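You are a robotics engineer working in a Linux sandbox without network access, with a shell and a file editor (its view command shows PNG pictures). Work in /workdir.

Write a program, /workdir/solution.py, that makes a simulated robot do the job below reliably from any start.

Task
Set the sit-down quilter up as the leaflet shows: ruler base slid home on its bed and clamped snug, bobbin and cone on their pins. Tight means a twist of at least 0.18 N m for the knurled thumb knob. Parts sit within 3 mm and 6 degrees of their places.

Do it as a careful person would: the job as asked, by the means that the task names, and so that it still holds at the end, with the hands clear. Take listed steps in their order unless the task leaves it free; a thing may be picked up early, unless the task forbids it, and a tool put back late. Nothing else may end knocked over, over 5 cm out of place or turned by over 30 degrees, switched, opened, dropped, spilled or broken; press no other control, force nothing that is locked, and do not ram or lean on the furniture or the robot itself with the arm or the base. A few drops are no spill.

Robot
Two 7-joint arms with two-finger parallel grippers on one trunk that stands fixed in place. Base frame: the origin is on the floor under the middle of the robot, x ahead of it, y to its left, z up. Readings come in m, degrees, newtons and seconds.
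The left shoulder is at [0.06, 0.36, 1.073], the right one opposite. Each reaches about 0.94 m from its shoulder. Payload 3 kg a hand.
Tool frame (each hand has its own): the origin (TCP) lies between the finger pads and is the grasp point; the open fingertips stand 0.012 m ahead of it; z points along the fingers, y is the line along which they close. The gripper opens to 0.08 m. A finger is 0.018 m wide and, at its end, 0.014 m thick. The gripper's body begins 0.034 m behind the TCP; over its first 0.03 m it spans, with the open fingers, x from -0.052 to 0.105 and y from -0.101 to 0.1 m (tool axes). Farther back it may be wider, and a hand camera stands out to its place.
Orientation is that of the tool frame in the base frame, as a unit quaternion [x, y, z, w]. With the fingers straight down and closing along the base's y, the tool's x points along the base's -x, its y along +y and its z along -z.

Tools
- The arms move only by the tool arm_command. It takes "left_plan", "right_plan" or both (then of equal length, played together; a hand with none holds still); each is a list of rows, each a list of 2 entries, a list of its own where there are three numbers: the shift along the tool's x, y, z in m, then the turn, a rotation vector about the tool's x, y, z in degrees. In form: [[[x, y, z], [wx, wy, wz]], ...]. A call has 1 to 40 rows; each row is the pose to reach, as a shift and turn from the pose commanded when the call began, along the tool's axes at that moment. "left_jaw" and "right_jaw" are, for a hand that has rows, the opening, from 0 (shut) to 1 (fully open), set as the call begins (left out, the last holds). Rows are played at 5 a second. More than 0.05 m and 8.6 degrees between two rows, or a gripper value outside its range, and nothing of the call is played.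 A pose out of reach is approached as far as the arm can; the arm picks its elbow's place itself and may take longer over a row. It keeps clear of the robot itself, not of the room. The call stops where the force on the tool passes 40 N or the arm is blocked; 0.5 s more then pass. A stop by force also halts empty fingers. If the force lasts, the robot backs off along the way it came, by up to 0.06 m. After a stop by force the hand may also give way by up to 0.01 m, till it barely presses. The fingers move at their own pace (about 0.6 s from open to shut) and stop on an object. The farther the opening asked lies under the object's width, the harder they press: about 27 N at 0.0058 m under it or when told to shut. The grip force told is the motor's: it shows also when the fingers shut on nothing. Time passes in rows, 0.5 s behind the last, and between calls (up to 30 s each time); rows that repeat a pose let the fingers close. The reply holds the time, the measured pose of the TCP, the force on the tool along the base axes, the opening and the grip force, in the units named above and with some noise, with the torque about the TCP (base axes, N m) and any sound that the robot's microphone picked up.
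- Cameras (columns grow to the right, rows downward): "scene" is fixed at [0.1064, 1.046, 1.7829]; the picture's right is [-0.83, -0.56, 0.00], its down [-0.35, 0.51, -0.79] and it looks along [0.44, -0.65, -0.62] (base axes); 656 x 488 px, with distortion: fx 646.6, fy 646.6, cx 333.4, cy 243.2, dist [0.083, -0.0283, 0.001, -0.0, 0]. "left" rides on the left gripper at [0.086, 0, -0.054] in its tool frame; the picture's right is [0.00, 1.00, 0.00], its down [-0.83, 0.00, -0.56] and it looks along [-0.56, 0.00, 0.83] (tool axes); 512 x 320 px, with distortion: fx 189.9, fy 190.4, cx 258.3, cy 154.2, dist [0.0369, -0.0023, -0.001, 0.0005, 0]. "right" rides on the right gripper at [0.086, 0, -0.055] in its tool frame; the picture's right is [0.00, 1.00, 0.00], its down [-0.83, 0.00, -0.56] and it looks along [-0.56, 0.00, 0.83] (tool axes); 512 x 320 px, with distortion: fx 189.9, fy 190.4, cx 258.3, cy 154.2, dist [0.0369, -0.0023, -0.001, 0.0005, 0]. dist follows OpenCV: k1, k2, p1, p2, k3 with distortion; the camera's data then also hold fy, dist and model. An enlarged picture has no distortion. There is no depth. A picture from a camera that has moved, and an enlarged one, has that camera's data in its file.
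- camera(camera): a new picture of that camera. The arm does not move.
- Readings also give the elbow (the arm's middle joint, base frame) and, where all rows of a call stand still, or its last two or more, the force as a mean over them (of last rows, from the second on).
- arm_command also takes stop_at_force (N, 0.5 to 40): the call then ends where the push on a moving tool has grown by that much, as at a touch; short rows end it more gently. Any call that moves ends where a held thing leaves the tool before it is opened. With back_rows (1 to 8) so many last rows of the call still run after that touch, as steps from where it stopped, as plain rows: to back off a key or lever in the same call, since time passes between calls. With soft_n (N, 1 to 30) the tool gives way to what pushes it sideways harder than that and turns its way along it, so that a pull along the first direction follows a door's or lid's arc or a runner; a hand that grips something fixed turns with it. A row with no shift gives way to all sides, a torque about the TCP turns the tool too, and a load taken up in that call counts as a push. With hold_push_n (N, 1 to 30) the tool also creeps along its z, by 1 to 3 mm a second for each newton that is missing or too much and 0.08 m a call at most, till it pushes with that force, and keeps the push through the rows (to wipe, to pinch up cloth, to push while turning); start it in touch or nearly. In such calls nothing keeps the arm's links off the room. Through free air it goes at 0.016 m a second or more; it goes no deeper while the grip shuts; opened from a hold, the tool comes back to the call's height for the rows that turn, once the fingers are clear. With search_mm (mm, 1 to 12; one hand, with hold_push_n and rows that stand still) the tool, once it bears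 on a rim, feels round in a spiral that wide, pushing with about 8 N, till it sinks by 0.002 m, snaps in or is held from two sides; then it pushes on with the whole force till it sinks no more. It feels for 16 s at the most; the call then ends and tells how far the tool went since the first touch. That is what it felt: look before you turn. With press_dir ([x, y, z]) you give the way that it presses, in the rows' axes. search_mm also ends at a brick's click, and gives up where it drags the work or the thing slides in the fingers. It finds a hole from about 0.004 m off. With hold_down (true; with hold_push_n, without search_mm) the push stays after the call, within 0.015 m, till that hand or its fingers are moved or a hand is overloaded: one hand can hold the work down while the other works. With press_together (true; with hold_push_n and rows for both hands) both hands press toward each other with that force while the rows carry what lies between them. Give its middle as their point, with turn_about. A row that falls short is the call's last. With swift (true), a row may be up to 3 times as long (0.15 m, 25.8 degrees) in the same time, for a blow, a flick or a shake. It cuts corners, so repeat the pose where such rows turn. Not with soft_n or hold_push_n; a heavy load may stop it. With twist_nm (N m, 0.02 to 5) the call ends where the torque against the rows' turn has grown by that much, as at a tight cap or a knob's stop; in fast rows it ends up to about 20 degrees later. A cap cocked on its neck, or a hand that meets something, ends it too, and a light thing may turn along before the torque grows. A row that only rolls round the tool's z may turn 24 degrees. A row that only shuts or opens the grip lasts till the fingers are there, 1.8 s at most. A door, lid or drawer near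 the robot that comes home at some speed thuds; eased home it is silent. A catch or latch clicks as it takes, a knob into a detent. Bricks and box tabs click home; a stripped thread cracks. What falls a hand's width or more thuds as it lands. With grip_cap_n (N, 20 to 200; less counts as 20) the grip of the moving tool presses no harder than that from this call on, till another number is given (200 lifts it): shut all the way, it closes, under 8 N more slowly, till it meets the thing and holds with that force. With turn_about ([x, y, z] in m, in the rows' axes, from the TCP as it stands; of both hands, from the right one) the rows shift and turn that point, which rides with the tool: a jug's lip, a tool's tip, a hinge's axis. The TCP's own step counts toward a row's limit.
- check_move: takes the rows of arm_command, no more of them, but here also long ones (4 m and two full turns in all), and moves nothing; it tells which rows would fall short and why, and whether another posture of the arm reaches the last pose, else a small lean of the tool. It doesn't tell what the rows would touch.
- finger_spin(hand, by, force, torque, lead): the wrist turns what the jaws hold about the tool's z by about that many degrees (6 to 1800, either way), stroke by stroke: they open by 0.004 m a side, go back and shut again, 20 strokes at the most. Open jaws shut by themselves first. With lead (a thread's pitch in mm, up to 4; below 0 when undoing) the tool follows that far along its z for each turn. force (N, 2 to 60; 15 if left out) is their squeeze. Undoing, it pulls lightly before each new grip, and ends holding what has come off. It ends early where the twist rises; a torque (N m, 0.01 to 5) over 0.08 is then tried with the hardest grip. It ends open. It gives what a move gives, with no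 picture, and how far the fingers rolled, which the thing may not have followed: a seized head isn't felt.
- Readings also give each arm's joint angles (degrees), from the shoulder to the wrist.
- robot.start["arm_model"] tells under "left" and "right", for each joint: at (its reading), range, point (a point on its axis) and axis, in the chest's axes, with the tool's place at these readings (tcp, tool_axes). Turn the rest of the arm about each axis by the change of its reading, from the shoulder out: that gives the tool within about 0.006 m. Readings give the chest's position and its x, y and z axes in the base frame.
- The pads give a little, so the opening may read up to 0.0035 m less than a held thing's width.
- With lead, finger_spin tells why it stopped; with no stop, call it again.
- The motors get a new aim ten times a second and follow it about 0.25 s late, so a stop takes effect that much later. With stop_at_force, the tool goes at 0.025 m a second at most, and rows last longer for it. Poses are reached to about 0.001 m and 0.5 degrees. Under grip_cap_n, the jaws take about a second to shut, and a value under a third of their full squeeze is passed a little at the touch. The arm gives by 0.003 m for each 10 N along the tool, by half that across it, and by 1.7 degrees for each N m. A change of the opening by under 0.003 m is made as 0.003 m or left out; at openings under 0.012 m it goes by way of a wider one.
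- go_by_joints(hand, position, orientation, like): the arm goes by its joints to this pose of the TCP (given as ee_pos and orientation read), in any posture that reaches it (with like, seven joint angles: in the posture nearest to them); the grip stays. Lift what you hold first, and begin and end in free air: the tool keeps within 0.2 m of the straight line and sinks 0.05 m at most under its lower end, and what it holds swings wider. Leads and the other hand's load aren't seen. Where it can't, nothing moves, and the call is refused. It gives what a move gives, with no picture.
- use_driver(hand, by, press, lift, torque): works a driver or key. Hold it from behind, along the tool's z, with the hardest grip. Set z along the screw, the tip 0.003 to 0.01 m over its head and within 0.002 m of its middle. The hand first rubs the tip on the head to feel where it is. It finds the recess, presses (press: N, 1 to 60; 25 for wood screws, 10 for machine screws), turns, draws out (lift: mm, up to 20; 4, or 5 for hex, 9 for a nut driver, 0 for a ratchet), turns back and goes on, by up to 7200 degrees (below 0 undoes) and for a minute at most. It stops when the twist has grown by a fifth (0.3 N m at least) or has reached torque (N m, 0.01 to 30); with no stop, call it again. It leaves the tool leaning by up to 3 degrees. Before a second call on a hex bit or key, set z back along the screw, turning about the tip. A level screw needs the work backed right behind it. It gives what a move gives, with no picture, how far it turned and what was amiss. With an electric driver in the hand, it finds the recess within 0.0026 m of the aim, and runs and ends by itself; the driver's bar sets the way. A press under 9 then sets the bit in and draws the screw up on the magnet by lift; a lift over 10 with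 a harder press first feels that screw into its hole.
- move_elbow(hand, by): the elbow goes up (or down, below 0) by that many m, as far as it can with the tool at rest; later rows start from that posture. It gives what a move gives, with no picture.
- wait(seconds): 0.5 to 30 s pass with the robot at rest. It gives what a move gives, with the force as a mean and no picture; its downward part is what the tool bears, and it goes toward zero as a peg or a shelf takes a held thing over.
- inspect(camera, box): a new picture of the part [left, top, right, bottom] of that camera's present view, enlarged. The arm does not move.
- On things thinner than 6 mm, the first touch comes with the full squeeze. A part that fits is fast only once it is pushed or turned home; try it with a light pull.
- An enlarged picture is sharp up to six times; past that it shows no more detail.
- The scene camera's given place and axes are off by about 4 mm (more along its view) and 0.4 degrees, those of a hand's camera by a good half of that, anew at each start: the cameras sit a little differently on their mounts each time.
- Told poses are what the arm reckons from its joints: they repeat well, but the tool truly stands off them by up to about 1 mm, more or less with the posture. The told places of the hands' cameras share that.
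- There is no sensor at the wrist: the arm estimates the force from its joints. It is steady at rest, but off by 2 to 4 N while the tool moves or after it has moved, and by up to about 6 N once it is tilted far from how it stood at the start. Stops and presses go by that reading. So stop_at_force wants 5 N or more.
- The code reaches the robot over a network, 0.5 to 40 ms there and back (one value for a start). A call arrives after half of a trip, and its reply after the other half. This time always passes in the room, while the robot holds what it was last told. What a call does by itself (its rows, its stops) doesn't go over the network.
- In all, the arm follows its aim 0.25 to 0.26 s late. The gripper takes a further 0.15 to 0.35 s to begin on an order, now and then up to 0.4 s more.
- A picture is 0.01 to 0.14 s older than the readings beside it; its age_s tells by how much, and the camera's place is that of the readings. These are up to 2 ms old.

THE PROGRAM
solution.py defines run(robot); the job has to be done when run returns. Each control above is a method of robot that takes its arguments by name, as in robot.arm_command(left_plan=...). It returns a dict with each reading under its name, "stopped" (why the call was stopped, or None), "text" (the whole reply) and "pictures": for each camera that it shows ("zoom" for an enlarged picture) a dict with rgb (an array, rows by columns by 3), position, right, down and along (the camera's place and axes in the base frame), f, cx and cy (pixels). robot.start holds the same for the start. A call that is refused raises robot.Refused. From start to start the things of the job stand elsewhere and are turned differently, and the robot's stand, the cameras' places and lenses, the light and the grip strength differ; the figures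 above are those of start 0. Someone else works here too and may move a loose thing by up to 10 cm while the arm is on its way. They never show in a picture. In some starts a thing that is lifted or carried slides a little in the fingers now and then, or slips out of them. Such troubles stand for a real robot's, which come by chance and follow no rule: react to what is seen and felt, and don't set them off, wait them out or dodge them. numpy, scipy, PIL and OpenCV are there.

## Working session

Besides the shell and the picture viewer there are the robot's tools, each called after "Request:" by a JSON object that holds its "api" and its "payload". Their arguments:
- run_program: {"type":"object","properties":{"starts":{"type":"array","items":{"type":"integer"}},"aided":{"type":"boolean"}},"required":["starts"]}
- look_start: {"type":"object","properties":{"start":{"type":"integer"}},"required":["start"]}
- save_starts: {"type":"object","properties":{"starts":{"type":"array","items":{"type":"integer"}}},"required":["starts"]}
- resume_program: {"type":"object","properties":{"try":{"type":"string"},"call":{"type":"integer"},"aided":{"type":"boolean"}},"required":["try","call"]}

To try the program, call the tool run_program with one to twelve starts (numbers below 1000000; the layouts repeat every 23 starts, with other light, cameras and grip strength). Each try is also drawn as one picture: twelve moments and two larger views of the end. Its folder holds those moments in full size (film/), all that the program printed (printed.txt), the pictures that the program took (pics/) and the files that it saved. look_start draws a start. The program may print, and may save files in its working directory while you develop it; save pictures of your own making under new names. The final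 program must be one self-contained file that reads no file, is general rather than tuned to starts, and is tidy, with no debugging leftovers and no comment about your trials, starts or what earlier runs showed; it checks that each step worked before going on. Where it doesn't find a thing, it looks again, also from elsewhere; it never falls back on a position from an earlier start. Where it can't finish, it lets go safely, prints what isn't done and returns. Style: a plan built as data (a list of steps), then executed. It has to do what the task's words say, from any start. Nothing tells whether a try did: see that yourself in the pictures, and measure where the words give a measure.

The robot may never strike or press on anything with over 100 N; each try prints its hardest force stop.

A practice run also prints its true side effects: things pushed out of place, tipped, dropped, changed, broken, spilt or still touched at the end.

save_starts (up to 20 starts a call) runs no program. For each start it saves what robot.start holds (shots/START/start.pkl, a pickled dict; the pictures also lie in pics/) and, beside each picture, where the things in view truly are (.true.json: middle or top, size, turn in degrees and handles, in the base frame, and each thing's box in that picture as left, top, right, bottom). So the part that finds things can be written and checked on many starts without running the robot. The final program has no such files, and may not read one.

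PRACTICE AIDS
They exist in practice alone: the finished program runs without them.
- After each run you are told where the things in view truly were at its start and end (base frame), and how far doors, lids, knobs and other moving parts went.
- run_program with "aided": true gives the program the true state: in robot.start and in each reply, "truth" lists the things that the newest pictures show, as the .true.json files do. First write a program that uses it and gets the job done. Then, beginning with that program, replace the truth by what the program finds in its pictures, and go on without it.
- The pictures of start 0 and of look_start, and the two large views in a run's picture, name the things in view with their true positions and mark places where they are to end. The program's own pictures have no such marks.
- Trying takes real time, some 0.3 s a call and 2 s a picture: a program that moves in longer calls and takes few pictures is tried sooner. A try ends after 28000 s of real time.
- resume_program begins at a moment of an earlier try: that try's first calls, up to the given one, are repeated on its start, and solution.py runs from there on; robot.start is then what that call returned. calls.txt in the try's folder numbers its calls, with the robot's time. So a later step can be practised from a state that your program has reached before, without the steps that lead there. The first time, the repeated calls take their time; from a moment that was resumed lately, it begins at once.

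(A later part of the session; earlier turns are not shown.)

```bash
cd /workdir/dev && cat a_geom.py b_kin.py
```

```text
"""Set up the sit-down quilter: ruler base, clamp jaw, washer, knob, bobbin, cone."""
import itertools

import cv2
import numpy as np
from scipy import ndimage
from scipy.spatial.transform import Rotation

# ---------------------------------------------------------------- geometry

X, Y, Z = np.eye(3)
inv = np.linalg.inv
norm = np.linalg.norm


def vec(*values):
    return np.array(values, float)


def unit(v):
    v = np.asarray(v, float)
    return v / norm(v, axis=-1, keepdims=True)


def frame(rotation=np.eye(3), origin=(0, 0, 0)):
    pose = np.eye(4)
    pose[:3, :3], pose[:3, 3] = rotation, origin
    return pose


def shift(x=0.0, y=0.0, z=0.0):
    return frame(origin=(x, y, z))


def turn(axis, degrees):
    return frame(Rotation.from_rotvec(np.asarray(axis, float) * degrees, degrees=True).as_matrix())


def on_plane(x, y, z, yaw=0.0):
    return shift(x, y, z) @ turn(Z, yaw)


def aimed(origin, z_axis, x_hint):
    """The frame at origin with the given z axis and its x axis toward x_hint."""
    z_axis = unit(z_axis)
    x_axis = unit(x_hint - z_axis * (z_axis @ x_hint))
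    return frame(np.c_[x_axis, np.cross(z_axis, x_axis), z_axis], origin)


def moved(pose, by):
    """The pose shifted along the base axes."""
    return frame(pose[:3, :3], pose[:3, 3] + by)


def apply(pose, points):
    return np.asarray(points, float) @ pose[:3, :3].T + pose[:3, 3]


def yaw_of(pose):
    return np.degrees(np.arctan2(pose[1, 0], pose[0, 0]))


def wrap(degrees):
    return (degrees + 180.0) % 360.0 - 180.0


def angle_between(a, b):
    return np.degrees(np.arccos(np.clip(unit(a) @ unit(b), -1, 1)))


def rotation_to(a, b):
    """Rotation vector (degrees, in a's axes) that takes pose a to pose b."""
    return Rotation.from_matrix(a[:3, :3].T @ b[:3, :3]).as_rotvec(degrees=True)


def apart(a, b):
    return norm(a[:3, 3] - b[:3, 3]), norm(rotation_to(a, b))


def between(a, b, step, degrees):
    """Poses on the straight way from a to b, without a."""
    way, spin = b[:3, 3] - a[:3, 3], rotation_to(a, b)
    count = int(max(1, np.ceil(norm(way) / step), np.ceil(norm(spin) / degrees)))
    return [moved(a @ turn(spin, i / count), way * i / count) for i in range(1, count + 1)]


# ---------------------------------------------------------------- arm model

UPPER_ARM, ELBOW_OFFSET, FOREARM, WRIST_OFFSET, WRIST_TO_TCP = 0.316, 0.0825, 0.384, 0.088, 0.207
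LINKS = [(0, 0, 0), (0, 0, -90), (0, UPPER_ARM, 90), (ELBOW_OFFSET, 0, 90),
         (-ELBOW_OFFSET, FOREARM, -90), (0, 0, 90), (WRIST_OFFSET, WRIST_TO_TCP, 90)]
LINK_FRAMES = [turn(X, twist) @ shift(a, 0, d) for a, d, twist in LINKS]
JOINT_SIGN = vec(1, 1, 1, -1, 1, -1, 1)
JOINT_ZERO = vec(0, 0, 0, 0, 0, 180, 180)
# Balls that cover the links: link, centre in its frame, radius.
ARM_BALLS = np.array(
    [(1, 0, -0.12, 0, 0.062), (1, 0, -0.18, 0, 0.06), (2, 0, 0, -0.08, 0.06),
     (2, 0.08, 0.05, 0, 0.06), (3, 0, 0, 0.055, 0.06), (3, -0.08, 0.07, 0, 0.06),
     (4, 0, 0, -0.24, 0.058), (4, 0, 0.04, -0.18, 0.052), (4, 0, 0.08, -0.13, 0.036),
     (4, 0, 0.09, -0.08, 0.036), (4, 0, 0.082, 0, 0.052), (4, 0, 0.04, 0, 0.054),
     (5, 0, 0, 0.005, 0.052), (5, 0.045, 0, 0, 0.05), (5, 0.088, 0.04, 0, 0.048),
     (5, 0.088, 0, 0, 0.048), (5, 0.088, -0.035, 0, 0.046)])


def hand_balls(opening, outward):
    """Balls (centre in the tool frame, radius) that cover a hand."""
    balls = [(0, y, z, r) for y in np.linspace(-0.082, 0.082, 11)
             for z, r in ((-0.053, 0.021), (-0.069, 0.021), (-0.085, 0.021))]
    balls += [(0, 0, -0.115, 0.034), (0, 0, -0.14, 0.045), (0, outward * 0.045, -0.125, 0.03),
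              (0, outward * 0.07, -0.12, 0.022), (0, -outward * 0.06, -0.11, 0.012),
              (0, -outward * 0.09, -0.11, 0.012)]
    balls += [(-0.04, y, z, 0.0135) for y in (-0.006, 0.006) for z in (-0.052, -0.072)]
    balls += [(0.0905, 0, -0.061, 0.021), (0.065, 0, -0.075, 0.011), (0.048, 0, -0.084, 0.011),
              (0.03, 0, -0.093, 0.011)]
    for side in (-1, 1):
        y = opening / 2
        balls += [(x, side * (y + 0.007), z, 0.0068) for x in (-0.003, 0.003) for z in (0.0052, -0.003)]
        balls += [(0, side * (y + 0.012), -0.015, 0.009), (0, side * (y + 0.016), -0.028, 0.011)]
    return np.array(balls)


class Kinematics:
    """One arm. The left one is worked out as the mirror image of the right one."""

    def __init__(self, start, side):
        model = start["arm_model"][side]
        self.outward = 1 if side == "left" else -1
        self.mirror = np.diag([1.0, -self.outward, 1.0, 1.0])
        chest = frame(np.transpose(start["chest axes"]), start["chest position"])
        self.shoulder = chest @ shift(*model["point"][0])
        self.low, self.high = np.array(model["range"]).T

    def frames(self, joints):
        """Link frames (n, 7, 4, 4), unmirrored and from the shoulder, for joint readings (n, 7)."""
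        angles = np.radians(np.atleast_2d(joints) * JOINT_SIGN + JOINT_ZERO)
        spin = np.tile(np.eye(4), angles.shape + (1, 1))
        spin[..., 0, 0] = spin[..., 1, 1] = np.cos(angles)
        spin[..., 1, 0] = np.sin(angles)
        spin[..., 0, 1] = -spin[..., 1, 0]
        chain = itertools.accumulate((LINK_FRAMES[i] @ spin[:, i] for i in range(7)), np.matmul)
        return np.stack(list(chain), 1)

    def tool(self, joints):
        return self.shoulder @ self.mirror @ self.frames(joints)[:, 6] @ self.mirror

    def local(self, pose):
        return self.mirror @ inv(self.shoulder) @ pose @ self.mirror

    def balls(self, joints):
        """Centres (n, k, 3) of the arm's balls in the base frame."""
        links = (self.shoulder @ self.mirror @ self.frames(joints))[:, ARM_BALLS[:, 0].astype(int)]
        return np.einsum("nkij,kj->nki", links[..., :3, :3], ARM_BALLS[:, 1:4]) + links[..., :3, 3]

    def margin(self, joints):
        """Degrees left to the nearest joint limit or to the stretched elbow."""
        joints = np.atleast_2d(joints)
        return np.minimum(np.minimum(joints - self.low, self.high - joints).min(1), joints[:, 3] - 27)

    def solutions(self, pose, step=6.0):
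        """All postures that reach the pose, for a sweep of the last joint."""
        goal = self.local(pose)
        last = np.arange(self.low[6] + step / 2, self.high[6], step)
        angle = np.radians(last + JOINT_ZERO[6])[:, None]
        x6 = np.cos(angle) * goal[:3, 0] - np.sin(angle) * goal[:3, 1]
        z6 = np.cross(x6, -goal[:3, 2])
        wrist = goal[:3, 3] - WRIST_TO_TCP * goal[:3, 2] - WRIST_OFFSET * x6
        reach, line = norm(wrist, axis=1), unit(wrist)
        upper, lower = np.hypot(UPPER_ARM, ELBOW_OFFSET), np.hypot(FOREARM, ELBOW_OFFSET)
        flat = line - z6 * np.sum(line * z6, 1)[:, None]
        found = []
        with np.errstate(invalid="ignore"):
            at_elbow = np.arccos((upper ** 2 + lower ** 2 - reach ** 2) / (2 * upper * lower))
            bend = np.pi - at_elbow + np.arctan(ELBOW_OFFSET / UPPER_ARM) + np.arctan(ELBOW_OFFSET / FOREARM)
            lean = (np.arccos((lower ** 2 + reach ** 2 - upper ** 2) / (2 * lower * reach))
                    + np.arctan(ELBOW_OFFSET / FOREARM))
            swing = np.arccos(np.cos(lean) / norm(flat, axis=1))[:, None]
            for way, back in itertools.product((1, -1), (1, -1)):
                z5 = np.cos(swing) * unit(flat) + way * np.sin(swing) * np.cross(z6, unit(flat))
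                y3 = unit(np.cross(line, z5))
                z3 = np.cos(bend)[:, None] * z5 - np.sin(bend)[:, None] * np.cross(y3, z5)
                q1 = np.arctan2(back * z3[:, 1], back * z3[:, 0])
                y1 = np.c_[-np.sin(q1), np.cos(q1), 0 * q1]
                raw = np.c_[q1, back * np.arccos(z3[:, 2]), signed(y1, y3, z3), -bend,
                            signed(y3, -z6, z5), signed(np.cross(z5, z6), x6, z6), angle]
                joints = (np.degrees(raw) - JOINT_ZERO) * JOINT_SIGN
                found.append((joints - self.low) % 360 + self.low)
            found = np.vstack(found)
            return found[self.margin(found) > 0]

    def follow(self, joints, poses):
        """Postures (n, steps, 7) that n starting postures pass when the tool follows the poses."""
        joints = np.array(np.atleast_2d(joints), float)
        passed = []
        for pose in poses:
            goal = self.local(pose)
            for _ in range(3):
                links = self.frames(joints)
                axes, tip = links[:, :, :3, 2], links[:, 6]
                slide = np.cross(axes, tip[:, None, :3, 3] - links[:, :, :3, 3])
                jacobian = np.concatenate([slide, 0.3 * axes], 2) * JOINT_SIGN[:, None]
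                spin = 0.5 * np.cross(tip[:, :3, :3], goal[:3, :3], axis=-2).sum(-1)
                error = np.c_[goal[:3, 3] - tip[:, :3, 3], 0.3 * spin]
                square = jacobian.transpose(0, 2, 1) @ jacobian + 1e-4 * np.eye(6)
                joints += np.degrees(jacobian @ np.linalg.solve(square, error[..., None]))[..., 0]
            passed.append(joints.copy())
        return np.stack(passed, 1)


def signed(a, b, axis):
    return np.arctan2(np.sum(np.cross(a, b) * axis, -1), np.sum(a * b, -1))
```

```bash
cd /workdir/dev && cat c_vis.py d_model.py
```

```text
# ---------------------------------------------------------------- shapes

class Block:
    """A box, or with corner = its half width a cylinder: for clearances and lines of sight."""

    def __init__(self, low, high, corner=0.0, pose=np.eye(4)):
        low, high = np.minimum(low, high), np.maximum(low, high)
        self.pose, self.half, self.corner = pose @ shift(*(low + high) / 2), (high - low) / 2, corner

    def at(self, pose):
        return Block(-self.half, self.half, self.corner, pose @ self.pose)

    def distance(self, points):
        over = np.abs(apply(inv(self.pose), points)) - self.half
        flat = over[..., :2] + self.corner
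        side = norm(np.maximum(flat, 0), axis=-1) + np.minimum(flat.max(-1), 0) - self.corner
        both = np.stack([side, over[..., 2]], -1)
        return norm(np.maximum(both, 0), axis=-1) + np.minimum(both.max(-1), 0)

    def hides(self, eye, points):
        start = apply(inv(self.pose), eye)
        way = apply(inv(self.pose), points) - start + 1e-12
        a, b = (-self.half - start) / way, (self.half - start) / way
        enter, leave = np.minimum(a, b).max(-1), np.maximum(a, b).min(-1)
        return (enter < leave) & (leave > 0) & (enter < 1)


def post(radius, bottom, top, pose=np.eye(4)):
    return Block((-radius, -radius, bottom), (radius, radius, top), radius, pose)


def prism(corners, bottom, top):
    """A solid between two rings of points; the corners go counter-clockwise."""
    return np.array([[(x, y, z) for x, y in corners] for z in (bottom, top)])


def round_solid(radius, bottom, top, top_radius=None, at=(0, 0)):
    angles = np.linspace(0, 2 * np.pi, 48, endpoint=False)
    ring = np.c_[np.cos(angles), np.sin(angles)]
    return np.array([np.c_[ring * r + at, np.full(48, z)]
                     for r, z in ((radius, bottom), (top_radius or radius, top))])


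def rounded(corners, radii):
    """The outline with its right-angled corners rounded off."""
    corners, outline = np.array(corners, float), []
    for i, radius in enumerate(np.broadcast_to(radii, len(corners))):
        back, on = unit(corners[i - 1] - corners[i]), unit(corners[(i + 1) % len(corners)] - corners[i])
        angles = np.linspace(0, np.pi / 2, 7 if radius else 1)
        outline += [corners[i] + radius * (back * (1 - np.sin(a)) + on * (1 - np.cos(a))) for a in angles]
    return outline


def rectangle(x0, y0, x1, y1):
    return [(x0, y0), (x1, y0), (x1, y1), (x0, y1)]


# ---------------------------------------------------------------- pictures

class View:
    """An undistorted picture with the pose of its camera."""

    def __init__(self, picture, pose, hiders=()):
        self.rgb = np.asarray(picture["rgb"], np.float32)
        self.f, self.centre = picture["f"], vec(picture["cx"], picture["cy"])
        self.pose, self.eye, self.hiders = pose, pose[:3, 3], list(hiders)
        self.size = vec(*self.rgb.shape[1::-1])
        self.cache = {}

    def depth(self, points):
        return (points - self.eye) @ self.pose[:3, 2]

    def project(self, points):
        local = (points - self.eye) @ self.pose[:3, :3]
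        return self.f * local[..., :2] / np.maximum(local[..., 2:], 1e-3) + self.centre

    def rays(self, pixels):
        flat = (np.asarray(pixels, float) - self.centre) / self.f
        return np.concatenate([flat, np.ones(flat.shape[:-1] + (1,))], -1) @ self.pose[:3, :3].T

    def at_height(self, pixels, z):
        rays = self.rays(pixels)
        return self.eye + rays * (z - self.eye[2]) / np.minimum(rays[..., 2:], -1e-3)

    def shows(self, points, hiders=(), border=3):
        pixels = self.project(points)
        seen = np.all((pixels > border) & (pixels < self.size - 1 - border), -1)
        for block in self.hiders + list(hiders):
            seen &= ~block.hides(self.eye, points)
        return seen

    def layer(self, tint, blur):
        """The picture, or one tint of it, smoothed."""
        key = tint, round(max(blur, 0.7), 1)
        if key not in self.cache:
            smooth = cv2.GaussianBlur(self.rgb, (0, 0), key[1])
            self.cache[key] = smooth if tint is None else tint(*np.moveaxis(smooth + 6, -1, 0))
        return self.cache[key]

    def sample(self, tint, blur, pixels):
        pixels = np.asarray(pixels, np.float32)
        return cv2.remap(self.layer(tint, blur), pixels[..., 0], pixels[..., 1], cv2.INTER_LINEAR,
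                         borderMode=cv2.BORDER_REPLICATE)


def dark(r, g, b):
    return -0.3 * np.log(r + g + b)


def bright(r, g, b):
    return -dark(r, g, b)


def cream(r, g, b):
    return 4 * ((r + g) / 2 - b) / (r + g + b) + 0.5 * bright(r, g, b)


def blue(r, g, b):
    return (b - r) / (r + g + b)


def yellow(r, g, b):
    return (3 * g - r - 2 * b) / (r + g + b) / 2


def brassy(r, g, b):
    return (r - b) / (r + g + b)


def purple(r, g, b):
    return (r + b - 2 * g) / (r + g + b)


class Outline:
    """The silhouette of some solids. The tint is stronger within it; None is any contrast."""

    def __init__(self, solids, tint, hiders=(), keep=None):
        self.solids, self.tint, self.hiders, self.keep = solids, tint, hiders, keep

    def edges(self, pose, view, spacing):
        """Points of the outline (the thing's frame) and its outward normals in the picture."""
        eye = apply(inv(pose), view.eye)
        mask = np.zeros(view.rgb.shape[:2], np.uint8)
        starts, ends = [], []
        for low, high in self.solids:
            low_next, high_next = np.roll(low, -1, 0), np.roll(high, -1, 0)
            up = np.cross(low, low_next).sum(0)
            side = np.sum(np.cross(low_next - low, high - low) * (eye - low), 1) > 0
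            for a, b, contour in ((low, low_next, side != (up @ (eye - low[0]) < 0)),
                                  (high, high_next, side != (up @ (eye - high[0]) > 0)),
                                  (low, high, side != np.roll(side, 1))):
                starts.append(a[contour])
                ends.append(b[contour])
            for face in [low, high, *np.stack([low, low_next, high_next, high], 1)]:
                corners = np.clip(view.project(apply(pose, face)), -4000, 4000)
                cv2.fillPoly(mask, [np.round(corners * 8).astype(np.int32)], 1, shift=3)
        points, normals = sample_lines(np.vstack(starts), np.vstack(ends), pose, view, spacing)
        pixels = view.project(apply(pose, points))
        ahead, behind = (ndimage.map_coordinates(mask, (pixels + way * normals).T[::-1], order=0).astype(int)
                         for way in (2, -2))
        keep = (ahead != behind) & (self.keep(points) if self.keep else True)
        return points[keep], (normals * (behind - ahead)[:, None])[keep]


class Lines:
    """Straight edges, each as its two ends and a direction that leads away from the tint."""

    def __init__(self, lines, tint, hiders=()):
        self.lines, self.tint, self.hiders = np.array(lines, float), tint, hiders

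    def edges(self, pose, view, spacing):
        found = []
        for start, end, outward in self.lines:
            points, normals = sample_lines(start[None], end[None], pose, view, spacing)
            away = view.project(apply(pose, points + 1e-4 * outward)) - view.project(apply(pose, points))
            found.append((points, normals * np.sign(np.sum(away * normals, 1))[:, None]))
        return tuple(np.vstack(part) for part in zip(*found))


def sample_lines(starts, ends, pose, view, spacing):
    way = view.project(apply(pose, ends)) - view.project(apply(pose, starts)) + 1e-9
    total = np.r_[0, np.cumsum(np.minimum(norm(way, axis=1), 1500))]
    along = np.interp(np.arange(spacing / 2, total[-1], spacing), total, np.arange(len(total)))
    line = along.astype(int)
    points = starts[line] + (ends - starts)[line] * (along - line)[:, None]
    return points, unit(way[line])[:, ::-1] * (1, -1)


def visible_edges(feature, pose, view, spacing, hiders):
    points, normals = feature.edges(pose, view, spacing)
    seen = view.shows(apply(pose, points), [block.at(pose) for block in feature.hiders] + list(hiders))
    return points[seen], normals[seen]


def find_edges(view, tint, pixels, normals, reach):
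    """For each point, how far along its normal an edge lies (pixels), and how clear it is (0 to 1)."""
    step = max(reach / 8, 0.5)
    offsets = np.arange(-round(reach / step) - 2, round(reach / step) + 3) * step
    across = normals[:, None, ::-1] * (1, -1) * max(1.5, step)
    line = pixels[:, None] + offsets[:, None] * normals[:, None]
    colour = sum(view.sample(None, step, line + k * across) for k in (-1, 0, 1)) / 3
    contrast = norm(colour[:, 2:] - colour[:, :-2], axis=-1) / (colour[:, 1:-1].mean(-1) + 40) / 4
    slope = contrast
    if tint is not None:
        level = sum(view.sample(tint, step, line + k * across) for k in (-1, 0, 1)) / 3
        slope = np.maximum(level[:, :-2] - level[:, 2:], 0)
    peak = (slope[:, 1:-1] >= slope[:, :-2]) & (slope[:, 1:-1] >= slope[:, 2:])
    best = np.argmax(peak * slope[:, 1:-1] * np.exp(-0.7 * (offsets[2:-2] / reach) ** 2), 1) + 1
    rows = np.arange(len(pixels))
    clear = np.clip(peak[rows, best - 1] * slope[rows, best] / (0.02 * min(step, 1)), 0, 1)
    if step <= 0.5:
        near = np.clip(best[:, None] + np.arange(-2, 3), 1, slope.shape[1] - 2)
        best, slope = near[rows, np.argmax(contrast[rows[:, None], near], 1)], contrast
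    before, at, after = (slope[rows, best + k] for k in (-1, 0, 1))
    fraction = np.clip(0.5 * (after - before) / np.maximum(2 * at - before - after, 1e-9), -0.5, 0.5)
    return offsets[best + 1] + fraction * step, clear


def fit(features, pose, views, freedom, reach=0.004, hiders=()):
    """Refines a pose on the edges in the views.

    freedom is how far it may be off: three lengths and three angles, in its own axes.
    Returns the pose and the share of its outline that the pictures bear out.
    """
    prior = 1 / np.maximum(np.r_[freedom[:3], np.radians(freedom[3:])], 1e-7) ** 2
    first, share = pose, 0.0
    for scale in (1, 1, 0.6, 0.35, 0.2, 0, 0):
        slopes, errors, weights, widths = [], [], [], []
        for view, feature in itertools.product(views, features):
            points, normals = visible_edges(feature, pose, view, 4, hiders)
            if not len(points):
                continue
            world = apply(pose, points)
            width = max(2.5, scale * reach * view.f / np.median(view.depth(world)))
            pixels = view.project(world)
            error, clear = find_edges(view, feature.tint, pixels, normals, width)
            local = np.c_[normals, -np.sum(normals * (pixels - view.centre), 1) / view.f]
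            pull = (local * view.f / view.depth(world)[:, None]) @ view.pose[:3, :3].T @ pose[:3, :3]
            slopes.append(np.c_[pull, np.cross(points, pull)])
            errors.append(error)
            weights.append(clear)
            widths.append(np.full(len(error), width))
        if sum(map(len, errors)) < 12:
            return first, 0.0
        slopes, errors, weights, widths = map(np.concatenate, (slopes, errors, weights, widths))
        off = np.r_[apply(inv(first), pose[:3, 3]), np.radians(rotation_to(first, pose))]
        change = np.zeros(6)
        for tolerance in (1.0, 0.5, 0.3, 0.25):
            weight = weights / (1 + ((errors - slopes @ change) / (tolerance * widths)) ** 2) ** 2 / widths ** 2
            change = np.linalg.solve(slopes.T * weight @ slopes + np.diag(prior),
                                     slopes.T @ (weight * errors) - prior * off)
        pose = pose @ shift(*change[:3]) @ turn(change[3:], np.degrees(1))
        share = np.mean(weights * (np.abs(errors - slopes @ change) < 1.3))
    return pose, share


def scan(features, views, rests, offsets, width, hiders=()):
    """The best of the rest poses shifted by any of the offsets, as (score, pose)."""
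    best = 0.0, rests[0]
    for rest in rests:
        total, count = np.zeros(len(offsets)), 0
        for view, feature in itertools.product(views, features):
            span = width * view.f / norm(rests[0][:3, 3] - view.eye)
            points, normals = feature.edges(rest, view, 1.5 * span)
            world = apply(rest, points)
            seen = np.ones(len(points), bool)
            for block in [block.at(rest) for block in feature.hiders] + list(hiders):
                seen &= ~block.hides(view.eye, world)
            if not seen.any():
                continue
            pixels = view.project(world[seen] + offsets[:, None])
            inner, outer = (view.sample(feature.tint, span / 2, pixels + way * normals[seen])
                            for way in (-span, span))
            step = norm(inner - outer, axis=-1) / 600 if feature.tint is None else inner - outer
            inside = np.all((pixels > 0) & (pixels < view.size), -1)
            total, count = total + (np.tanh(step / 0.06) * inside).sum(1), count + seen.sum()
        if count and total.max() / count > best[0]:
            best = total.max() / count, moved(rest, offsets[total.argmax()])
    return best


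def grid(*ranges):
    """All combinations of (first, last, step) along x, y and z."""
    return np.array(list(itertools.product(*(np.arange(a, b + 1e-9, step) for a, b, step in ranges))))


def camera_pose(picture):
    return frame(Rotation.from_matrix(np.c_[picture["right"], picture["down"], picture["along"]]).as_matrix(),
                 picture["position"])


# ---------------------------------------------------------------- what the things look like

TABLE = 0.74

# The machine: origin on the table under the middle of the bed's free end, x to the back, y off that end.
BED_TOP, BED_HALF = 0.14, 0.04
BOBBIN_SEAT, CONE_SEAT = vec(-0.1545, -0.269, 0.033), vec(-0.149, -0.354, 0.0215)
BOBBIN_PIN_LENGTH, CONE_PIN_LENGTH = 0.015, 0.06
BED = Block((-BED_HALF, -0.28, 0.089), (BED_HALF, 0, BED_TOP))
UPPER_WORKS = [Block((-0.046, -0.378, 0), (0.046, -0.272, 0.28)),
               Block((-0.033, -0.395, 0.235), (0.033, -0.09, 0.32)),
               Block((-0.036, -0.1, 0.21), (0.036, -0.025, 0.32)),
               Block((-0.05, -0.15, 0.26), (0, -0.115, 0.3)),
               Block((-0.009, -0.08, 0.155), (0.009, -0.05, 0.21))]
FOOT_PLATES = [(-0.06, -0.396, 0.06, -0.09), (-0.209, -0.396, -0.06, -0.232)]
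PINS = [post(0.009, -0.015, BOBBIN_PIN_LENGTH, shift(*BOBBIN_SEAT)), post(0.007, 0, CONE_PIN_LENGTH, shift(*CONE_SEAT))]
MACHINE_BLOCKS = [BED, *UPPER_WORKS] + [Block((*p[:2], 0), (*p[2:], 0.018)) for p in FOOT_PLATES]
FOOT = Outline([prism(rounded(rectangle(*p), 0.004), 0, 0.017) for p in FOOT_PLATES], dark, [BED, *UPPER_WORKS])
NEEDLE_PLATE = Outline([prism([(-0.0284, -0.0886), (0.0284, -0.0886), (0.0284, -0.0388), (0.0242, -0.0346),
                               (-0.0242, -0.0346), (-0.0284, -0.0388)], BED_TOP, BED_TOP + 0.0058)], dark, UPPER_WORKS)
CONE_PIN = Outline([round_solid(0.0298, -0.004, 0, at=CONE_SEAT[:2]) + CONE_SEAT[2] * Z,
                    round_solid(0.006, 0, 0.055, at=CONE_SEAT[:2]) + CONE_SEAT[2] * Z], None)

TABLE_FRONT, TABLE_END = -0.265, 0.45
TABLE_TOP = Block((TABLE_FRONT, -1.5, -0.04), (0.4, TABLE_END, 0))
TABLE_FRAME = Block((TABLE_FRONT + 0.03, -1.5, -0.14), (0.4, TABLE_END, -0.04))
LEAFLET = Block((0, -0.12, 0), (0.2, 0.45, 0.34), 0, shift(0.118) @ turn(Y, 28))
REGULATOR = Block((-0.01, -1.3, 0), (0.4, -0.6, 0.07))

# The ruler base: origin on the plate's underside at the end of its slot, with the machine's axes when it is on.
PLATE, SLOT_HALF = 0.006, 0.029
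FRONT, BACK, OPEN_END, SHUT_END = -0.075, 0.105, -0.14, 0.09
STUD, GUIDE = vec(-0.081, -0.055, -0.0685), vec(-0.067, -0.037, -0.0685)
BRACKET = [Block((0.04, -0.086, 0), (0.058, 0.002, -0.004)), Block((0.04, -0.086, 0), (0.045, 0.002, -0.062)),
           Block((0.04, -0.075, 0), (0.045, -0.022, -0.082)), Block((0.028, -0.112, -0.052), (0.046, -0.08, -0.062))]
RODS = Block(STUD + (0, -0.007, -0.007), (0.04, GUIDE[1] + 0.004, STUD[2] + 0.007))
PLATE_RIM = rounded([(FRONT, OPEN_END), (-0.0345, OPEN_END), (-SLOT_HALF, -0.1275), (-SLOT_HALF, 0), (SLOT_HALF, 0),
                     (SLOT_HALF, -0.1275), (0.0345, OPEN_END), (BACK, OPEN_END), (BACK, SHUT_END), (FRONT, SHUT_END)],
                    [0.016, 0, 0, 0, 0, 0, 0, 0.016, 0.016, 0.016])
PLATE_UNDERSIDE = Outline([prism(PLATE_RIM, 0, 0.0003)], cream, [RODS, *BRACKET])

JAW_HALF, JAW_THICK, JAW_HOLES = (0.026, 0.038), 0.01, [(0.002, -0.025, 0.0045), (-0.016, -0.025, 0.0036)]
JAW = Outline([prism(rectangle(-0.026, -0.038, 0.026, 0.038), -JAW_THICK, 0)], blue)
WASHER = Outline([round_solid(0.0109, -0.0049, 0)], yellow)
KNOB = Outline([round_solid(0.014, 0, 0.0203), round_solid(0.0079, 0.0203, 0.0478)], None)
BOBBIN = Outline([round_solid(0.0125, 0, 0.011)], brassy)
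CONE = Outline([round_solid(0.0235, 0.0088, 0.0868, 0.019)], purple)
BOARD = Outline([prism(rectangle(-0.095, -0.04, 0.095, 0.04), 0, 0.008)], brassy)
```

```bash
cd /workdir/dev && cat e_move.py x0.py g.py logrob.py devlib.py mk.sh last.sh
```

```text
# ---------------------------------------------------------------- moving

NOMINAL_MOUNT = aimed((0.0856, 0, -0.0547), vec(-0.5624, 0, 0.8269), Y)
PADS = Lines([line for s in (-1, 1) for line in (
    [(0.0087, s * 0.04932, -0.0041), (0.0087, s * 0.04932, 0.0059), (0, s, 0)],
    [(0.006, s * 0.04782, -0.0059), (-0.008, s * 0.04782, -0.0059), (0, s, 0)],
    [(0.0077, s * 0.041, 0.0103), (0.0077, s * 0.0475, 0.0103), (0, 0, 1)],
    [(-0.0089, s * 0.042, -0.0052), (-0.0089, s * 0.0475, -0.0052), (0, 0, -1)])], dark)
WIDE_OPEN = 0.08


class Trouble(Exception):
    """A step did not work out."""


class Room:
    """The blocks that the arms must keep clear of, by the name of their thing."""

    def __init__(self):
        self.things = {"stand": [Block((-0.3, -0.6, 0), (0.21, 0.6, TABLE))]
                       + [post(0.09, TABLE, 0.9, shift(0.05, y)) for y in (-0.36, 0.36)],
                       "table": [Block((0.45, -2, TABLE - 0.04), (1.3, 2, TABLE))]}

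    def blocks(self, skip=()):
        return [block for name, blocks in self.things.items() if name not in skip for block in blocks]

    def clearance(self, centres, radii, skip=()):
        """The least distance of balls (..., k, 3) from the things."""
        least = np.full(centres.shape[:-2], 1.0)
        low, high = (end(centres.reshape(-1, 3), 0) for end in (np.min, np.max))
        for block in self.blocks(skip):
            if block.distance((low + high) / 2) - norm(high - low) / 2 < 0.15:
                least = np.minimum(least, (block.distance(centres) - radii).min(-1))
        return least


class Hand:
    """One arm with its gripper and camera."""

    def __init__(self, robot, side, room, readings):
        self.robot, self.side, self.room, self.readings = robot, side, room, readings
        self.kin = Kinematics(robot.start, side)
        self.lens = robot.start["pictures"][side]
        self.mount = NOMINAL_MOUNT
        self.bias = (camera_pose(self.lens) @ inv(NOMINAL_MOUNT))[:3, 3] - self.pose[:3, 3]
        self.aim = self.pose
        self.load = np.zeros((0, 4))
        self.other = None
        self.random = np.random.default_rng(0)

    # Readings

    def read(self, name):
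        return np.array(self.readings[f"{self.side}_{name}"], float)

    @property
    def pose(self):
        return frame(Rotation.from_quat(self.read("orientation")).as_matrix(), self.read("ee_pos"))

    @property
    def joints(self):
        return self.read("joint angles")

    @property
    def gap(self):
        return float(self.read("finger_gap"))

    def call(self, control, **arguments):
        try:
            reply = getattr(self.robot, control)(**arguments)
        except self.robot.Refused as refusal:
            raise Trouble(f"{control} was refused: {refusal}") from refusal
        self.readings.update(reply)
        return reply

    # Looking

    def look(self, point, radius):
        """An enlarged view of the surroundings of a point."""
        local = apply(inv(self.pose @ self.mount), point)
        middle = self.lens["f"] * local[:2] / max(local[2], 0.02) + (self.lens["cx"], self.lens["cy"])
        size = vec(*self.lens["rgb"].shape[1::-1])
        half = np.clip(self.lens["f"] * radius / max(local[2], 0.02) / size[1], 1 / 12, 0.499) * size
        middle = np.clip(middle, half, size - 1 - half)
        box = [int(round(edge)) for edge in np.r_[middle - half, middle + half]]
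        picture = self.call("inspect", camera=self.side, box=box)["pictures"]["zoom"]
        tool = moved(camera_pose(picture) @ inv(NOMINAL_MOUNT), -self.bias)
        view = View(picture, tool @ self.mount, [block.at(tool) for block in self.finger_blocks()])
        view.tool = tool
        return view

    def finger_blocks(self):
        y = self.gap / 2
        return [Block((-0.05, -0.102, -0.1), (0.021, 0.102, -0.033))] + [
            Block((-wide, s * (y + inner), back), (wide, s * (y + outer), front))
            for s in (-1, 1) for wide, inner, outer, back, front in
            ((0.0098, -0.001, 0.0155, -0.008, 0.0115), (0.0112, 0.005, 0.027, -0.035, -0.006))]

    def calibrate(self):
        """Finds how the camera sits on its mount, from the open fingers' pads."""
        views = [self.look(apply(self.pose, (0, s * 0.046, 0.001)), 0.018) for s in (-1, 1)]
        tool = views[0].tool
        _, seen = scan([PADS], views, [tool], grid(*[(-0.0078, 0.0078, 0.0006)] * 3), 0.0005)
        about_camera = Lines([[*apply(inv(NOMINAL_MOUNT), line[:2]), line[2] @ NOMINAL_MOUNT[:3, :3]]
                              for line in PADS.lines], dark)
        for view in views:
            view.hiders = []
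        seen, share = fit([about_camera], seen @ NOMINAL_MOUNT, views, vec(0.002, 0.002, 0.002, 0.1, 0.1, 0.1), 0.0008)
        if share > 0.6:
            self.mount = NOMINAL_MOUNT @ inv(seen) @ tool @ NOMINAL_MOUNT
        return share > 0.6

    # Straight moves

    def send(self, poses, opening=None, **options):
        """Plays poses as rows; tells why the call was stopped, if it was."""
        options[f"{self.side}_plan"] = [[apply(inv(self.aim), pose[:3, 3]).tolist(), rotation_to(self.aim, pose).tolist()]
                                        for pose in poses]
        if opening is not None:
            options[f"{self.side}_jaw"] = float(np.clip(opening / WIDE_OPEN, 0, 1))
        stopped = self.call("arm_command", **options)["stopped"]
        distance, degrees = apart(self.pose, poses[-1])
        followed = not stopped and distance < 0.004 and degrees < 2 and not {"hold_push_n", "soft_n"} & set(options)
        self.aim = poses[-1] if followed else self.pose
        return stopped

    def slide(self, *goals, step=0.03, degrees=7.0, rest=2, opening=None, **options):
        """Goes straight through the goals; tells why it stopped short, if it did."""
        poses = [pose for a, b in zip((self.aim,) + goals, goals) for pose in between(a, b, step, degrees)]
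        poses += poses[-1:] * rest
        for first in range(0, len(poses), 40):
            stopped = self.send(poses[first:first + 40], opening if first == 0 else None, **options)
            if stopped:
                return stopped
        return None

    def go(self, *goals, **options):
        """Goes straight through free air to the last goal."""
        stopped = self.slide(*goals, **options)
        if stopped or apart(self.pose, goals[-1])[0] > 0.006:
            raise Trouble(f"the {self.side} hand did not get through ({stopped or 'out of reach'})")

    def settle(self, goal):
        """Takes out what is left between the tool and the goal."""
        for _ in range(2):
            distance, degrees = apart(self.pose, goal)
            if distance > 0.0003 or degrees > 0.25:
                self.aim = self.pose
                self.go(goal, step=0.005, degrees=2)

    def fingers(self, opening):
        self.send([self.aim] * 5, opening)

    # Planning

    def hand_room(self, poses, opening, skip=()):
        balls = hand_balls(opening, self.kin.outward)
        poses = np.asarray(poses)
        centres = np.einsum("...ij,kj->...ki", poses[..., :3, :3], balls[:, :3]) + poses[..., None, :3, 3]
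        return self.room.clearance(centres, balls[:, 3], skip)

    def body(self, joints):
        """Balls of the arm and a few round the hand, as centres and radii."""
        tool = self.kin.tool(joints)
        rough = np.array([(0, -0.06, -0.06, 0.06), (0, 0.06, -0.06, 0.06), (0.07, 0, -0.06, 0.04), (0, 0, -0.13, 0.06)])
        centres = np.einsum("nij,kj->nki", tool[:, :3, :3], rough[:, :3]) + tool[:, None, :3, 3]
        return np.concatenate([self.kin.balls(joints), centres], 1), np.r_[ARM_BALLS[:, 4], rough[:, 3]]

    def arm_room(self, joints, with_other=True):
        """The clearance of the links from the room, of the hand from its shoulder, and between the arms."""
        centres, radii = self.body(joints)
        least = self.room.clearance(centres[:, 3:len(ARM_BALLS)], radii[3:len(ARM_BALLS)])
        own = norm(centres[:, 9:, None] - np.concatenate(
            [centres[:, :2], np.tile(self.kin.shoulder[:3, 3], (len(centres), 1, 1))], 1)[:, None], axis=-1)
        least = np.minimum(least, (own - radii[9:, None] - 0.09).min((1, 2)))
        if with_other:
            others, other_radii = self.other.body(self.other.joints)
            gaps = norm(centres[:, :, None] - others[0], axis=-1) - radii[:, None] - other_radii
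            least = np.minimum(least, gaps.min((1, 2)) - 0.03)
        return least

    def rate(self, starts, path, with_other=False):
        """How well (1 is ample, 0 is not at all) the path can be followed from each starting posture."""
        poses = [path[0]] + [pose for a, b in zip(path, path[1:]) for pose in between(a, b, 0.03, 8)]
        passed = self.kin.follow(starts, poses)
        flat = passed.reshape(-1, 7)
        good = np.minimum(self.kin.margin(flat) / 15, self.arm_room(flat, with_other) / 0.03)
        good = good.reshape(passed.shape[:2]).min(1)
        jump = np.abs(np.diff(passed, axis=1, prepend=passed[:, :1])).max((1, 2))
        missed = norm(self.kin.tool(passed[:, -1])[:, :3, 3] - path[-1][:3, 3], axis=1) > 0.002
        return np.where(missed, -1, np.minimum(np.minimum(good, 2 - jump / 15), 1))

    def posture_for(self, path):
        """The best starting posture for a path, as (rating, joints)."""
        starts = self.kin.solutions(path[0], 4.0)
        if len(starts):
            starts = starts[self.arm_room(starts, False) > 0]
        if not len(starts):
            return -1.0, None
        rating = self.rate(starts, path)
        best = np.argmax(rating - norm(starts - self.joints, axis=1) / 1200)
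        return rating[best], starts[best]

    def free(self, a, b, needed):
        """Whether the straight way in joint space keeps the needed clearance."""
        joints = np.linspace(a, b, int(np.abs(b - a).max() / 3) + 2)
        return self.transit_room(joints).min() >= needed

    def transit_room(self, joints):
        tool = self.kin.tool(joints)
        least = np.minimum(self.arm_room(joints), self.hand_room(tool, self.gap))
        if len(self.load):
            centres = np.einsum("nij,kj->nki", tool[:, :3, :3], self.load[:, :3]) + tool[:, None, :3, 3]
            least = np.minimum(least, self.room.clearance(centres, self.load[:, 3]))
        return least

    def route(self, goal):
        """Postures that lead clear of everything to the goal posture (two trees grown toward each other)."""
        start = self.joints
        needed = min(0.035, 0.85 * self.transit_room(np.array([start, goal])).min() - 0.002)
        if self.free(start, goal, needed):
            return [start, goal]
        trees = [[[start]], [[goal]]]
        for turn_number in range(1500):
            spread = 25 + turn_number / 4
            target = np.clip(start + self.random.random() * (goal - start) + spread * self.random.normal(size=7),
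                             self.kin.low + 8, self.kin.high - 8)
            grown, facing = trees[turn_number % 2], trees[1 - turn_number % 2]
            branch = min(grown, key=lambda way: norm(way[-1] - target))
            target = branch[-1] + (target - branch[-1]) * min(1, 45 / norm(target - branch[-1]))
            if not self.free(branch[-1], target, needed):
                continue
            grown.append(branch + [target])
            meeting = min(facing, key=lambda way: norm(way[-1] - target))
            if self.free(target, meeting[-1], needed):
                way = (grown[-1] + meeting[::-1])[::1 if turn_number % 2 == 0 else -1]
                short = [way.pop(0)]
                while way:
                    last = next((i for i in range(len(way) - 1, 0, -1) if self.free(short[-1], way[i], needed)), 0)
                    short.append(way[last])
                    way = way[last + 1:]
                return short
        raise Trouble(f"the {self.side} arm finds no clear way")

    def swing(self, goal):
        """Goes by the joints to a posture, in hops that are short enough to keep to the checked way."""
        way = self.route(goal)
        for a, b in zip(way, way[1:]):
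            for joints in np.linspace(a, b, int(np.abs(b - a).max() / 40) + 2)[1:]:
                pose = self.kin.tool(joints)[0]
                stopped = self.call("go_by_joints", hand=self.side, position=pose[:3, 3].tolist(),
                                    orientation=Rotation.from_matrix(pose[:3, :3]).as_quat().tolist(),
                                    like=joints.tolist())["stopped"]
                self.aim = self.pose
                if stopped:
                    raise Trouble(f"the {self.side} arm was stopped on its way ({stopped})")

    def travel(self, path, opening=None):
        """Brings the tool to the start of a path, in a posture that can follow all of it."""
        rating, posture = self.posture_for(path)
        if rating <= 0:
            raise Trouble(f"the {self.side} arm cannot reach")
        way = between(self.pose, path[0], 0.02, 6)
        passed = self.kin.follow(self.joints, way)[0]
        room = self.transit_room(np.vstack([self.joints, passed]))
        direct = (room.min() >= min(0.03, 0.85 * min(room[0], room[-1]) - 0.002)
                  and self.rate(self.joints, [self.pose, path[0]], True)[0] > min(0.3, self.rate(self.joints, [self.pose], True)[0] - 0.05)
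                  and self.rate(passed[-1], path)[0] >= min(0.7, rating - 0.1))
        if not direct:
            self.swing(posture)
        self.go(path[0], opening=opening)
def mk(robot,M=None):
    room=Room(); rd=dict(robot.start); L=Hand(robot,'left',room,rd); R=Hand(robot,'right',room,rd); L.other=R; R.other=L
    room.things['table']=[b.at(M) for b in (TABLE_TOP,TABLE_FRAME,LEAFLET,REGULATOR)]
    room.things['machine']=[b.at(M) for b in MACHINE_BLOCKS+PINS]
    return room,L,R
def viewpose(point,az,el,dist,roll=0):
    d=turn(Z,az)[:3,:3]@vec(np.cos(np.radians(el)),0,-np.sin(np.radians(el)))
    return aimed(point-dist*d,d,turn(Z,az)[:3,:3]@Y)@turn(Z,roll)@inv(NOMINAL_MOUNT)
def up(P,h): return moved(P,h*Z)
M=on_plane(0.8305,0.2086,TABLE,-0.1)
def scenezoom(L,point,r):
    p=L.robot.start['pictures']['scene'] if 'scene' in L.robot.start.get('pictures',{}) else None
    pos,ri,dn,al=vec(0.1064,1.046,1.7829),vec(-0.83,-0.56,0),vec(-0.35,0.51,-0.79),vec(0.44,-0.65,-0.62)
    d=point-pos; u=333+646*(d@ri)/(d@al); v=243+646*(d@dn)/(d@al); w=646*r/(d@al)
    L.call('inspect',camera='scene',box=[int(max(0,u-1.34*w)),int(max(0,v-w)),int(min(655,u+1.34*w)),int(min(487,v+w))])
def resumed(robot,s=0):
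    import pickle
    st=pickle.load(open(f'/workdir/shots/{s}/start.pkl','rb')); now=dict(robot.start); robot.start=st
    room,L,R=mk(robot,M); L.readings.update(now); L.aim=L.pose; R.aim=R.pose
    return room,L,R
import os,sys,glob,json
exec(''.join(open(f).read() for f in sorted(glob.glob('/workdir/dev/[a-z]_*.py'))))
import devlib as D, lib0
from scipy.optimize import least_squares
G=globals()
DM=shift(0.00063,-0.00029,0.00205)@turn(vec(0.16,0.322,-0.048),1)
def V4(run,i,dm=DM):
    f=glob.glob('/workdir/runs/%03d_start0/pics/%03d_*.png'%(run,i))[0][:-4]
    p=lib0.load(f); return View(p,camera_pose(p)@dm)
def VL(L,i,dm=DM):
    p=L[i][2]['pictures']['zoom']; return View(p,camera_pose(p)@dm)
def tri(obs):
    M=np.zeros((3,3)); b=np.zeros(3)
    for v,u in obs:
        d=unit(v.rays(u)); Q=np.eye(3)-np.outer(d,d); M+=Q; b+=Q@v.eye
    return np.linalg.solve(M,b)
def wire(view,solids,pose,im=None,k=1,col=(255,0,0)):
    im=cv2.resize(view.rgb.astype(np.uint8),None,fx=k,fy=k,interpolation=cv2.INTER_CUBIC) if im is None else im
    for s in solids:
        u=np.clip((view.project(apply(pose,s))+.5)*k-.5,-3000,3000)
        for ring in u: cv2.polylines(im,[np.round(ring*8).astype(np.int32)],True,col,1,cv2.LINE_AA,3)
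        if len(s[0])<=8:
            for a,b in zip(*u): cv2.line(im,tuple(np.round(a*8).astype(int)),tuple(np.round(b*8).astype(int)),col,1,cv2.LINE_AA,3)
    return im
from scipy.spatial import cKDTree
def bundle(make,p0,views,reaches=(8,5,3,2.5,2.5),fixed=(),sig=3):
    names=[k for k in p0 if k not in fixed]; p=dict(p0)
    for reach in reaches:
        obs=[]
        F,pose=make(p)
        for vi,v in enumerate(views):
            for fi,f in enumerate(F):
                pts,n=visible_edges(f,pose,v,4,())
                if len(pts)<3: continue
                u=v.project(apply(pose,pts)); e,c=find_edges(v,f.tint,u,n,reach); obs.append((vi,fi,u,n,e,c))
        def off(q):
            F,pose=make(q); out=[]
            for vi,fi,u,n,e,c in obs:
                pts,m=F[fi].edges(pose,views[vi],1); w=views[vi].project(apply(pose,pts))
                j=cKDTree(np.c_[w,m*10]).query(np.c_[u,n*10])[1]; out.append(np.sum((w[j]-u)*m[j],1))
            return np.concatenate(out)
        o0=off(p); J=np.array([np.clip((off({**p,k:p[k]+0.1})-o0)/0.1,-15,15) for k in names]).T
        e=np.concatenate([o[4] for o in obs]); c=np.concatenate([o[5] for o in obs]); d=np.zeros(len(names))
        for tol in (1,.5,.3,.25,.25):
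            w=c/(1+((e-J@d)/(tol*reach))**2)**2/reach**2
            H=J.T*w@J+np.eye(len(names))/sig**2
            d=np.linalg.solve(H,J.T@(w*e)-np.array([p[k]-p0[k] for k in names])/sig**2)
        for k,x in zip(names,d): p[k]+=x
    print('share',np.mean(c*(abs(e-J@d)<1.3)).round(2),' '.join(f'{k}={p[k]:.2f}±{s:.2f}' for k,s in zip(names,np.sqrt(np.diag(inv(H))))))
    return p
def along_x(s): return s[...,[2,0,1]]
def along_y(s): return s[...,[1,2,0]]
def mm(*a): return np.array(a,float)/1000
def dots(views,F,pose,cols=3,k=1,name='a',hiders=()):
    ims=[]
    for v in views:
        im=cv2.resize(v.rgb.astype(np.uint8),None,fx=k,fy=k,interpolation=cv2.INTER_CUBIC)
        for f in F:
            p,n=visible_edges(f,pose,v,5/k,hiders)
            for u in (v.project(apply(pose,p))+.5)*k-.5: cv2.circle(im,tuple(np.round(u*8).astype(int)),6,(255,0,0),-1,cv2.LINE_AA,3)
        ims.append(im)
    D.show(ims,cols,name)
import pickle,types
def fake(s):
    S=pickle.load(open('/workdir/dev/survey.pkl','rb'))[s]
    rb=types.SimpleNamespace(start=pickle.load(open(f'/workdir/shots/{s}/start.pkl','rb')))
    room=Room(); rd=dict(rb.start); L=Hand(rb,'left',room,rd); R=Hand(rb,'right',room,rd); L.other=R; R.other=L
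    M=on_plane(*S['M'][:2,3],TABLE,yaw_of(S['M']))
    room.things['table']=[b.at(M) for b in (TABLE_TOP,TABLE_FRAME,LEAFLET,REGULATOR)]
    room.things['machine']=[b.at(M) for b in MACHINE_BLOCKS+PINS]
    return S,M,room,L,R


# ---- development harness
import pickle as _pk
class _Log:
    def __init__(s,robot):
        s._r=robot; s.start=robot.start; s.Refused=robot.Refused; s._f=open('log.pkl','wb'); _pk.dump(('start',{},robot.start),s._f); s._f.flush(); s.n=0
    def __getattr__(s,name):
        fn=getattr(s._r,name)
        def call(**k):
            s.n+=1
            try: r=fn(**k)
            except s.Refused as e:
                print(f'[{s.n}] {name} REFUSED {e}'); raise
            _pk.dump((name,k,dict(r)),s._f); s._f.flush()
            if name not in('inspect','camera','check_move'):
                for h in ('left','right'):
                    if h+'_plan' in k or k.get('hand')==h or (name=='wait' and h=='left'):
                        o={a:(round(b,3) if isinstance(b,float) else b) for a,b in k.items() if not a.endswith('_plan') and a not in('position','orientation','like','hand','press_dir')}
                        print(f"[{s.n}] {name[:3]} {h[0]}{len(k.get(h+'_plan',[]))} t{r['t']:.0f} {r[h+'_ee_pos']} F{r.get(h+'_mean force',r[h+'_force'])} M{r[h+'_wrist_torque']} g{r[h+'_finger_gap']}/{r[h+'_grasp_force']} q{[round(x) for x in r[h+'_joint angles']]} {o or ''} {'STOP '+str(r['stopped']) if r['stopped'] else ''}".replace(', ',','))
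                extra=[l for l in r['text'].split('\n') if not l.startswith(('t:','left_','right_','chest')) and 'joints allow a turn' not in l]
                if extra: print('      ',extra)
            return r
        return call
_run=run
def run(robot):
    np.set_printoptions(precision=4,suppress=True,linewidth=160)
    import contextlib,traceback,time
    t0=time.process_time()
    with open('trace.txt','w',buffering=1) as f, contextlib.redirect_stdout(f):
        try: _run(_Log(robot))
        except Exception: traceback.print_exc(file=f)
    print('cpu %.0f'%(time.process_time()-t0), open('trace.txt').read().strip().split('\n')[-1][:200])
import pickle,glob,numpy as np
def readlog(d):
    if isinstance(d,int): d=sorted(glob.glob('/workdir/runs/%03d_*'%d))[0]
    out=[]
    with open(d+'/log.pkl','rb') as f:
        while True:
            try: out.append(pickle.load(f))
            except EOFError: return out
def grid(ims,cols,name='a'):
    from PIL import Image
    h=max(i.shape[0] for i in ims); w=max(i.shape[1] for i in ims)
    M=np.zeros((h*((len(ims)+cols-1)//cols),w*cols,3),np.uint8)
    for k,i in enumerate(ims): M[h*(k//cols):h*(k//cols)+i.shape[0],w*(k%cols):w*(k%cols)+i.shape[1]]=i if i.ndim==3 else i[...,None]
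    Image.fromarray(M).save('/workdir/pics/%s.png'%name)
np.set_printoptions(precision=4,suppress=True,linewidth=160)
import cv2
def draw(G,view,features,pose,hiders=(),k=1,im=None):
    im=cv2.resize(view.rgb.astype(np.uint8),None,fx=k,fy=k,interpolation=cv2.INTER_CUBIC) if im is None else im
    for f in features:
        p,n=G['visible_edges'](f,pose,view,4,hiders)
        for u in (view.project(G['apply'](pose,p))+0.5)*k-0.5:
            im[int(round(u[1])),int(round(u[0]))]=(255,0,0)
            if k>1: im[int(round(u[1]))+1,int(round(u[0]))]=(255,0,0)
    return im
def toolpose(G,r,h): return G['frame'](G['Rotation'].from_quat(r[h+'_orientation']).as_matrix(),r[h+'_ee_pos'])

show=grid
#!/bin/bash
cd /workdir/dev; cat [a-z]_*.py "$@" logrob.py > ../solution.py; python3 -m py_compile ../solution.py
#!/bin/bash
# last.sh [n pics] [cols] : montage of the last n zooms of the newest run
cd /workdir/dev; python3 - "$@" <<'P'
import sys,glob,devlib as D,os
a=sys.argv[1:]; n=int(a[0]) if a else 6; cols=int(a[1]) if len(a)>1 else 3
d=a[2] if len(a)>2 else sorted(glob.glob('/workdir/runs/*_start*'))[-1]
L=D.readlog(d); z=[(i,r['pictures']['zoom']['rgb']) for i,(nm,k,r) in enumerate(L) if nm=='inspect'][-n:]
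import cv2
z=[(i,p if p.shape[1]==512 else cv2.resize(p,(430,320),interpolation=cv2.INTER_AREA)) for i,p in z]
print(d,[i for i,_ in z]); D.show([p for _,p in z],cols)
P
```

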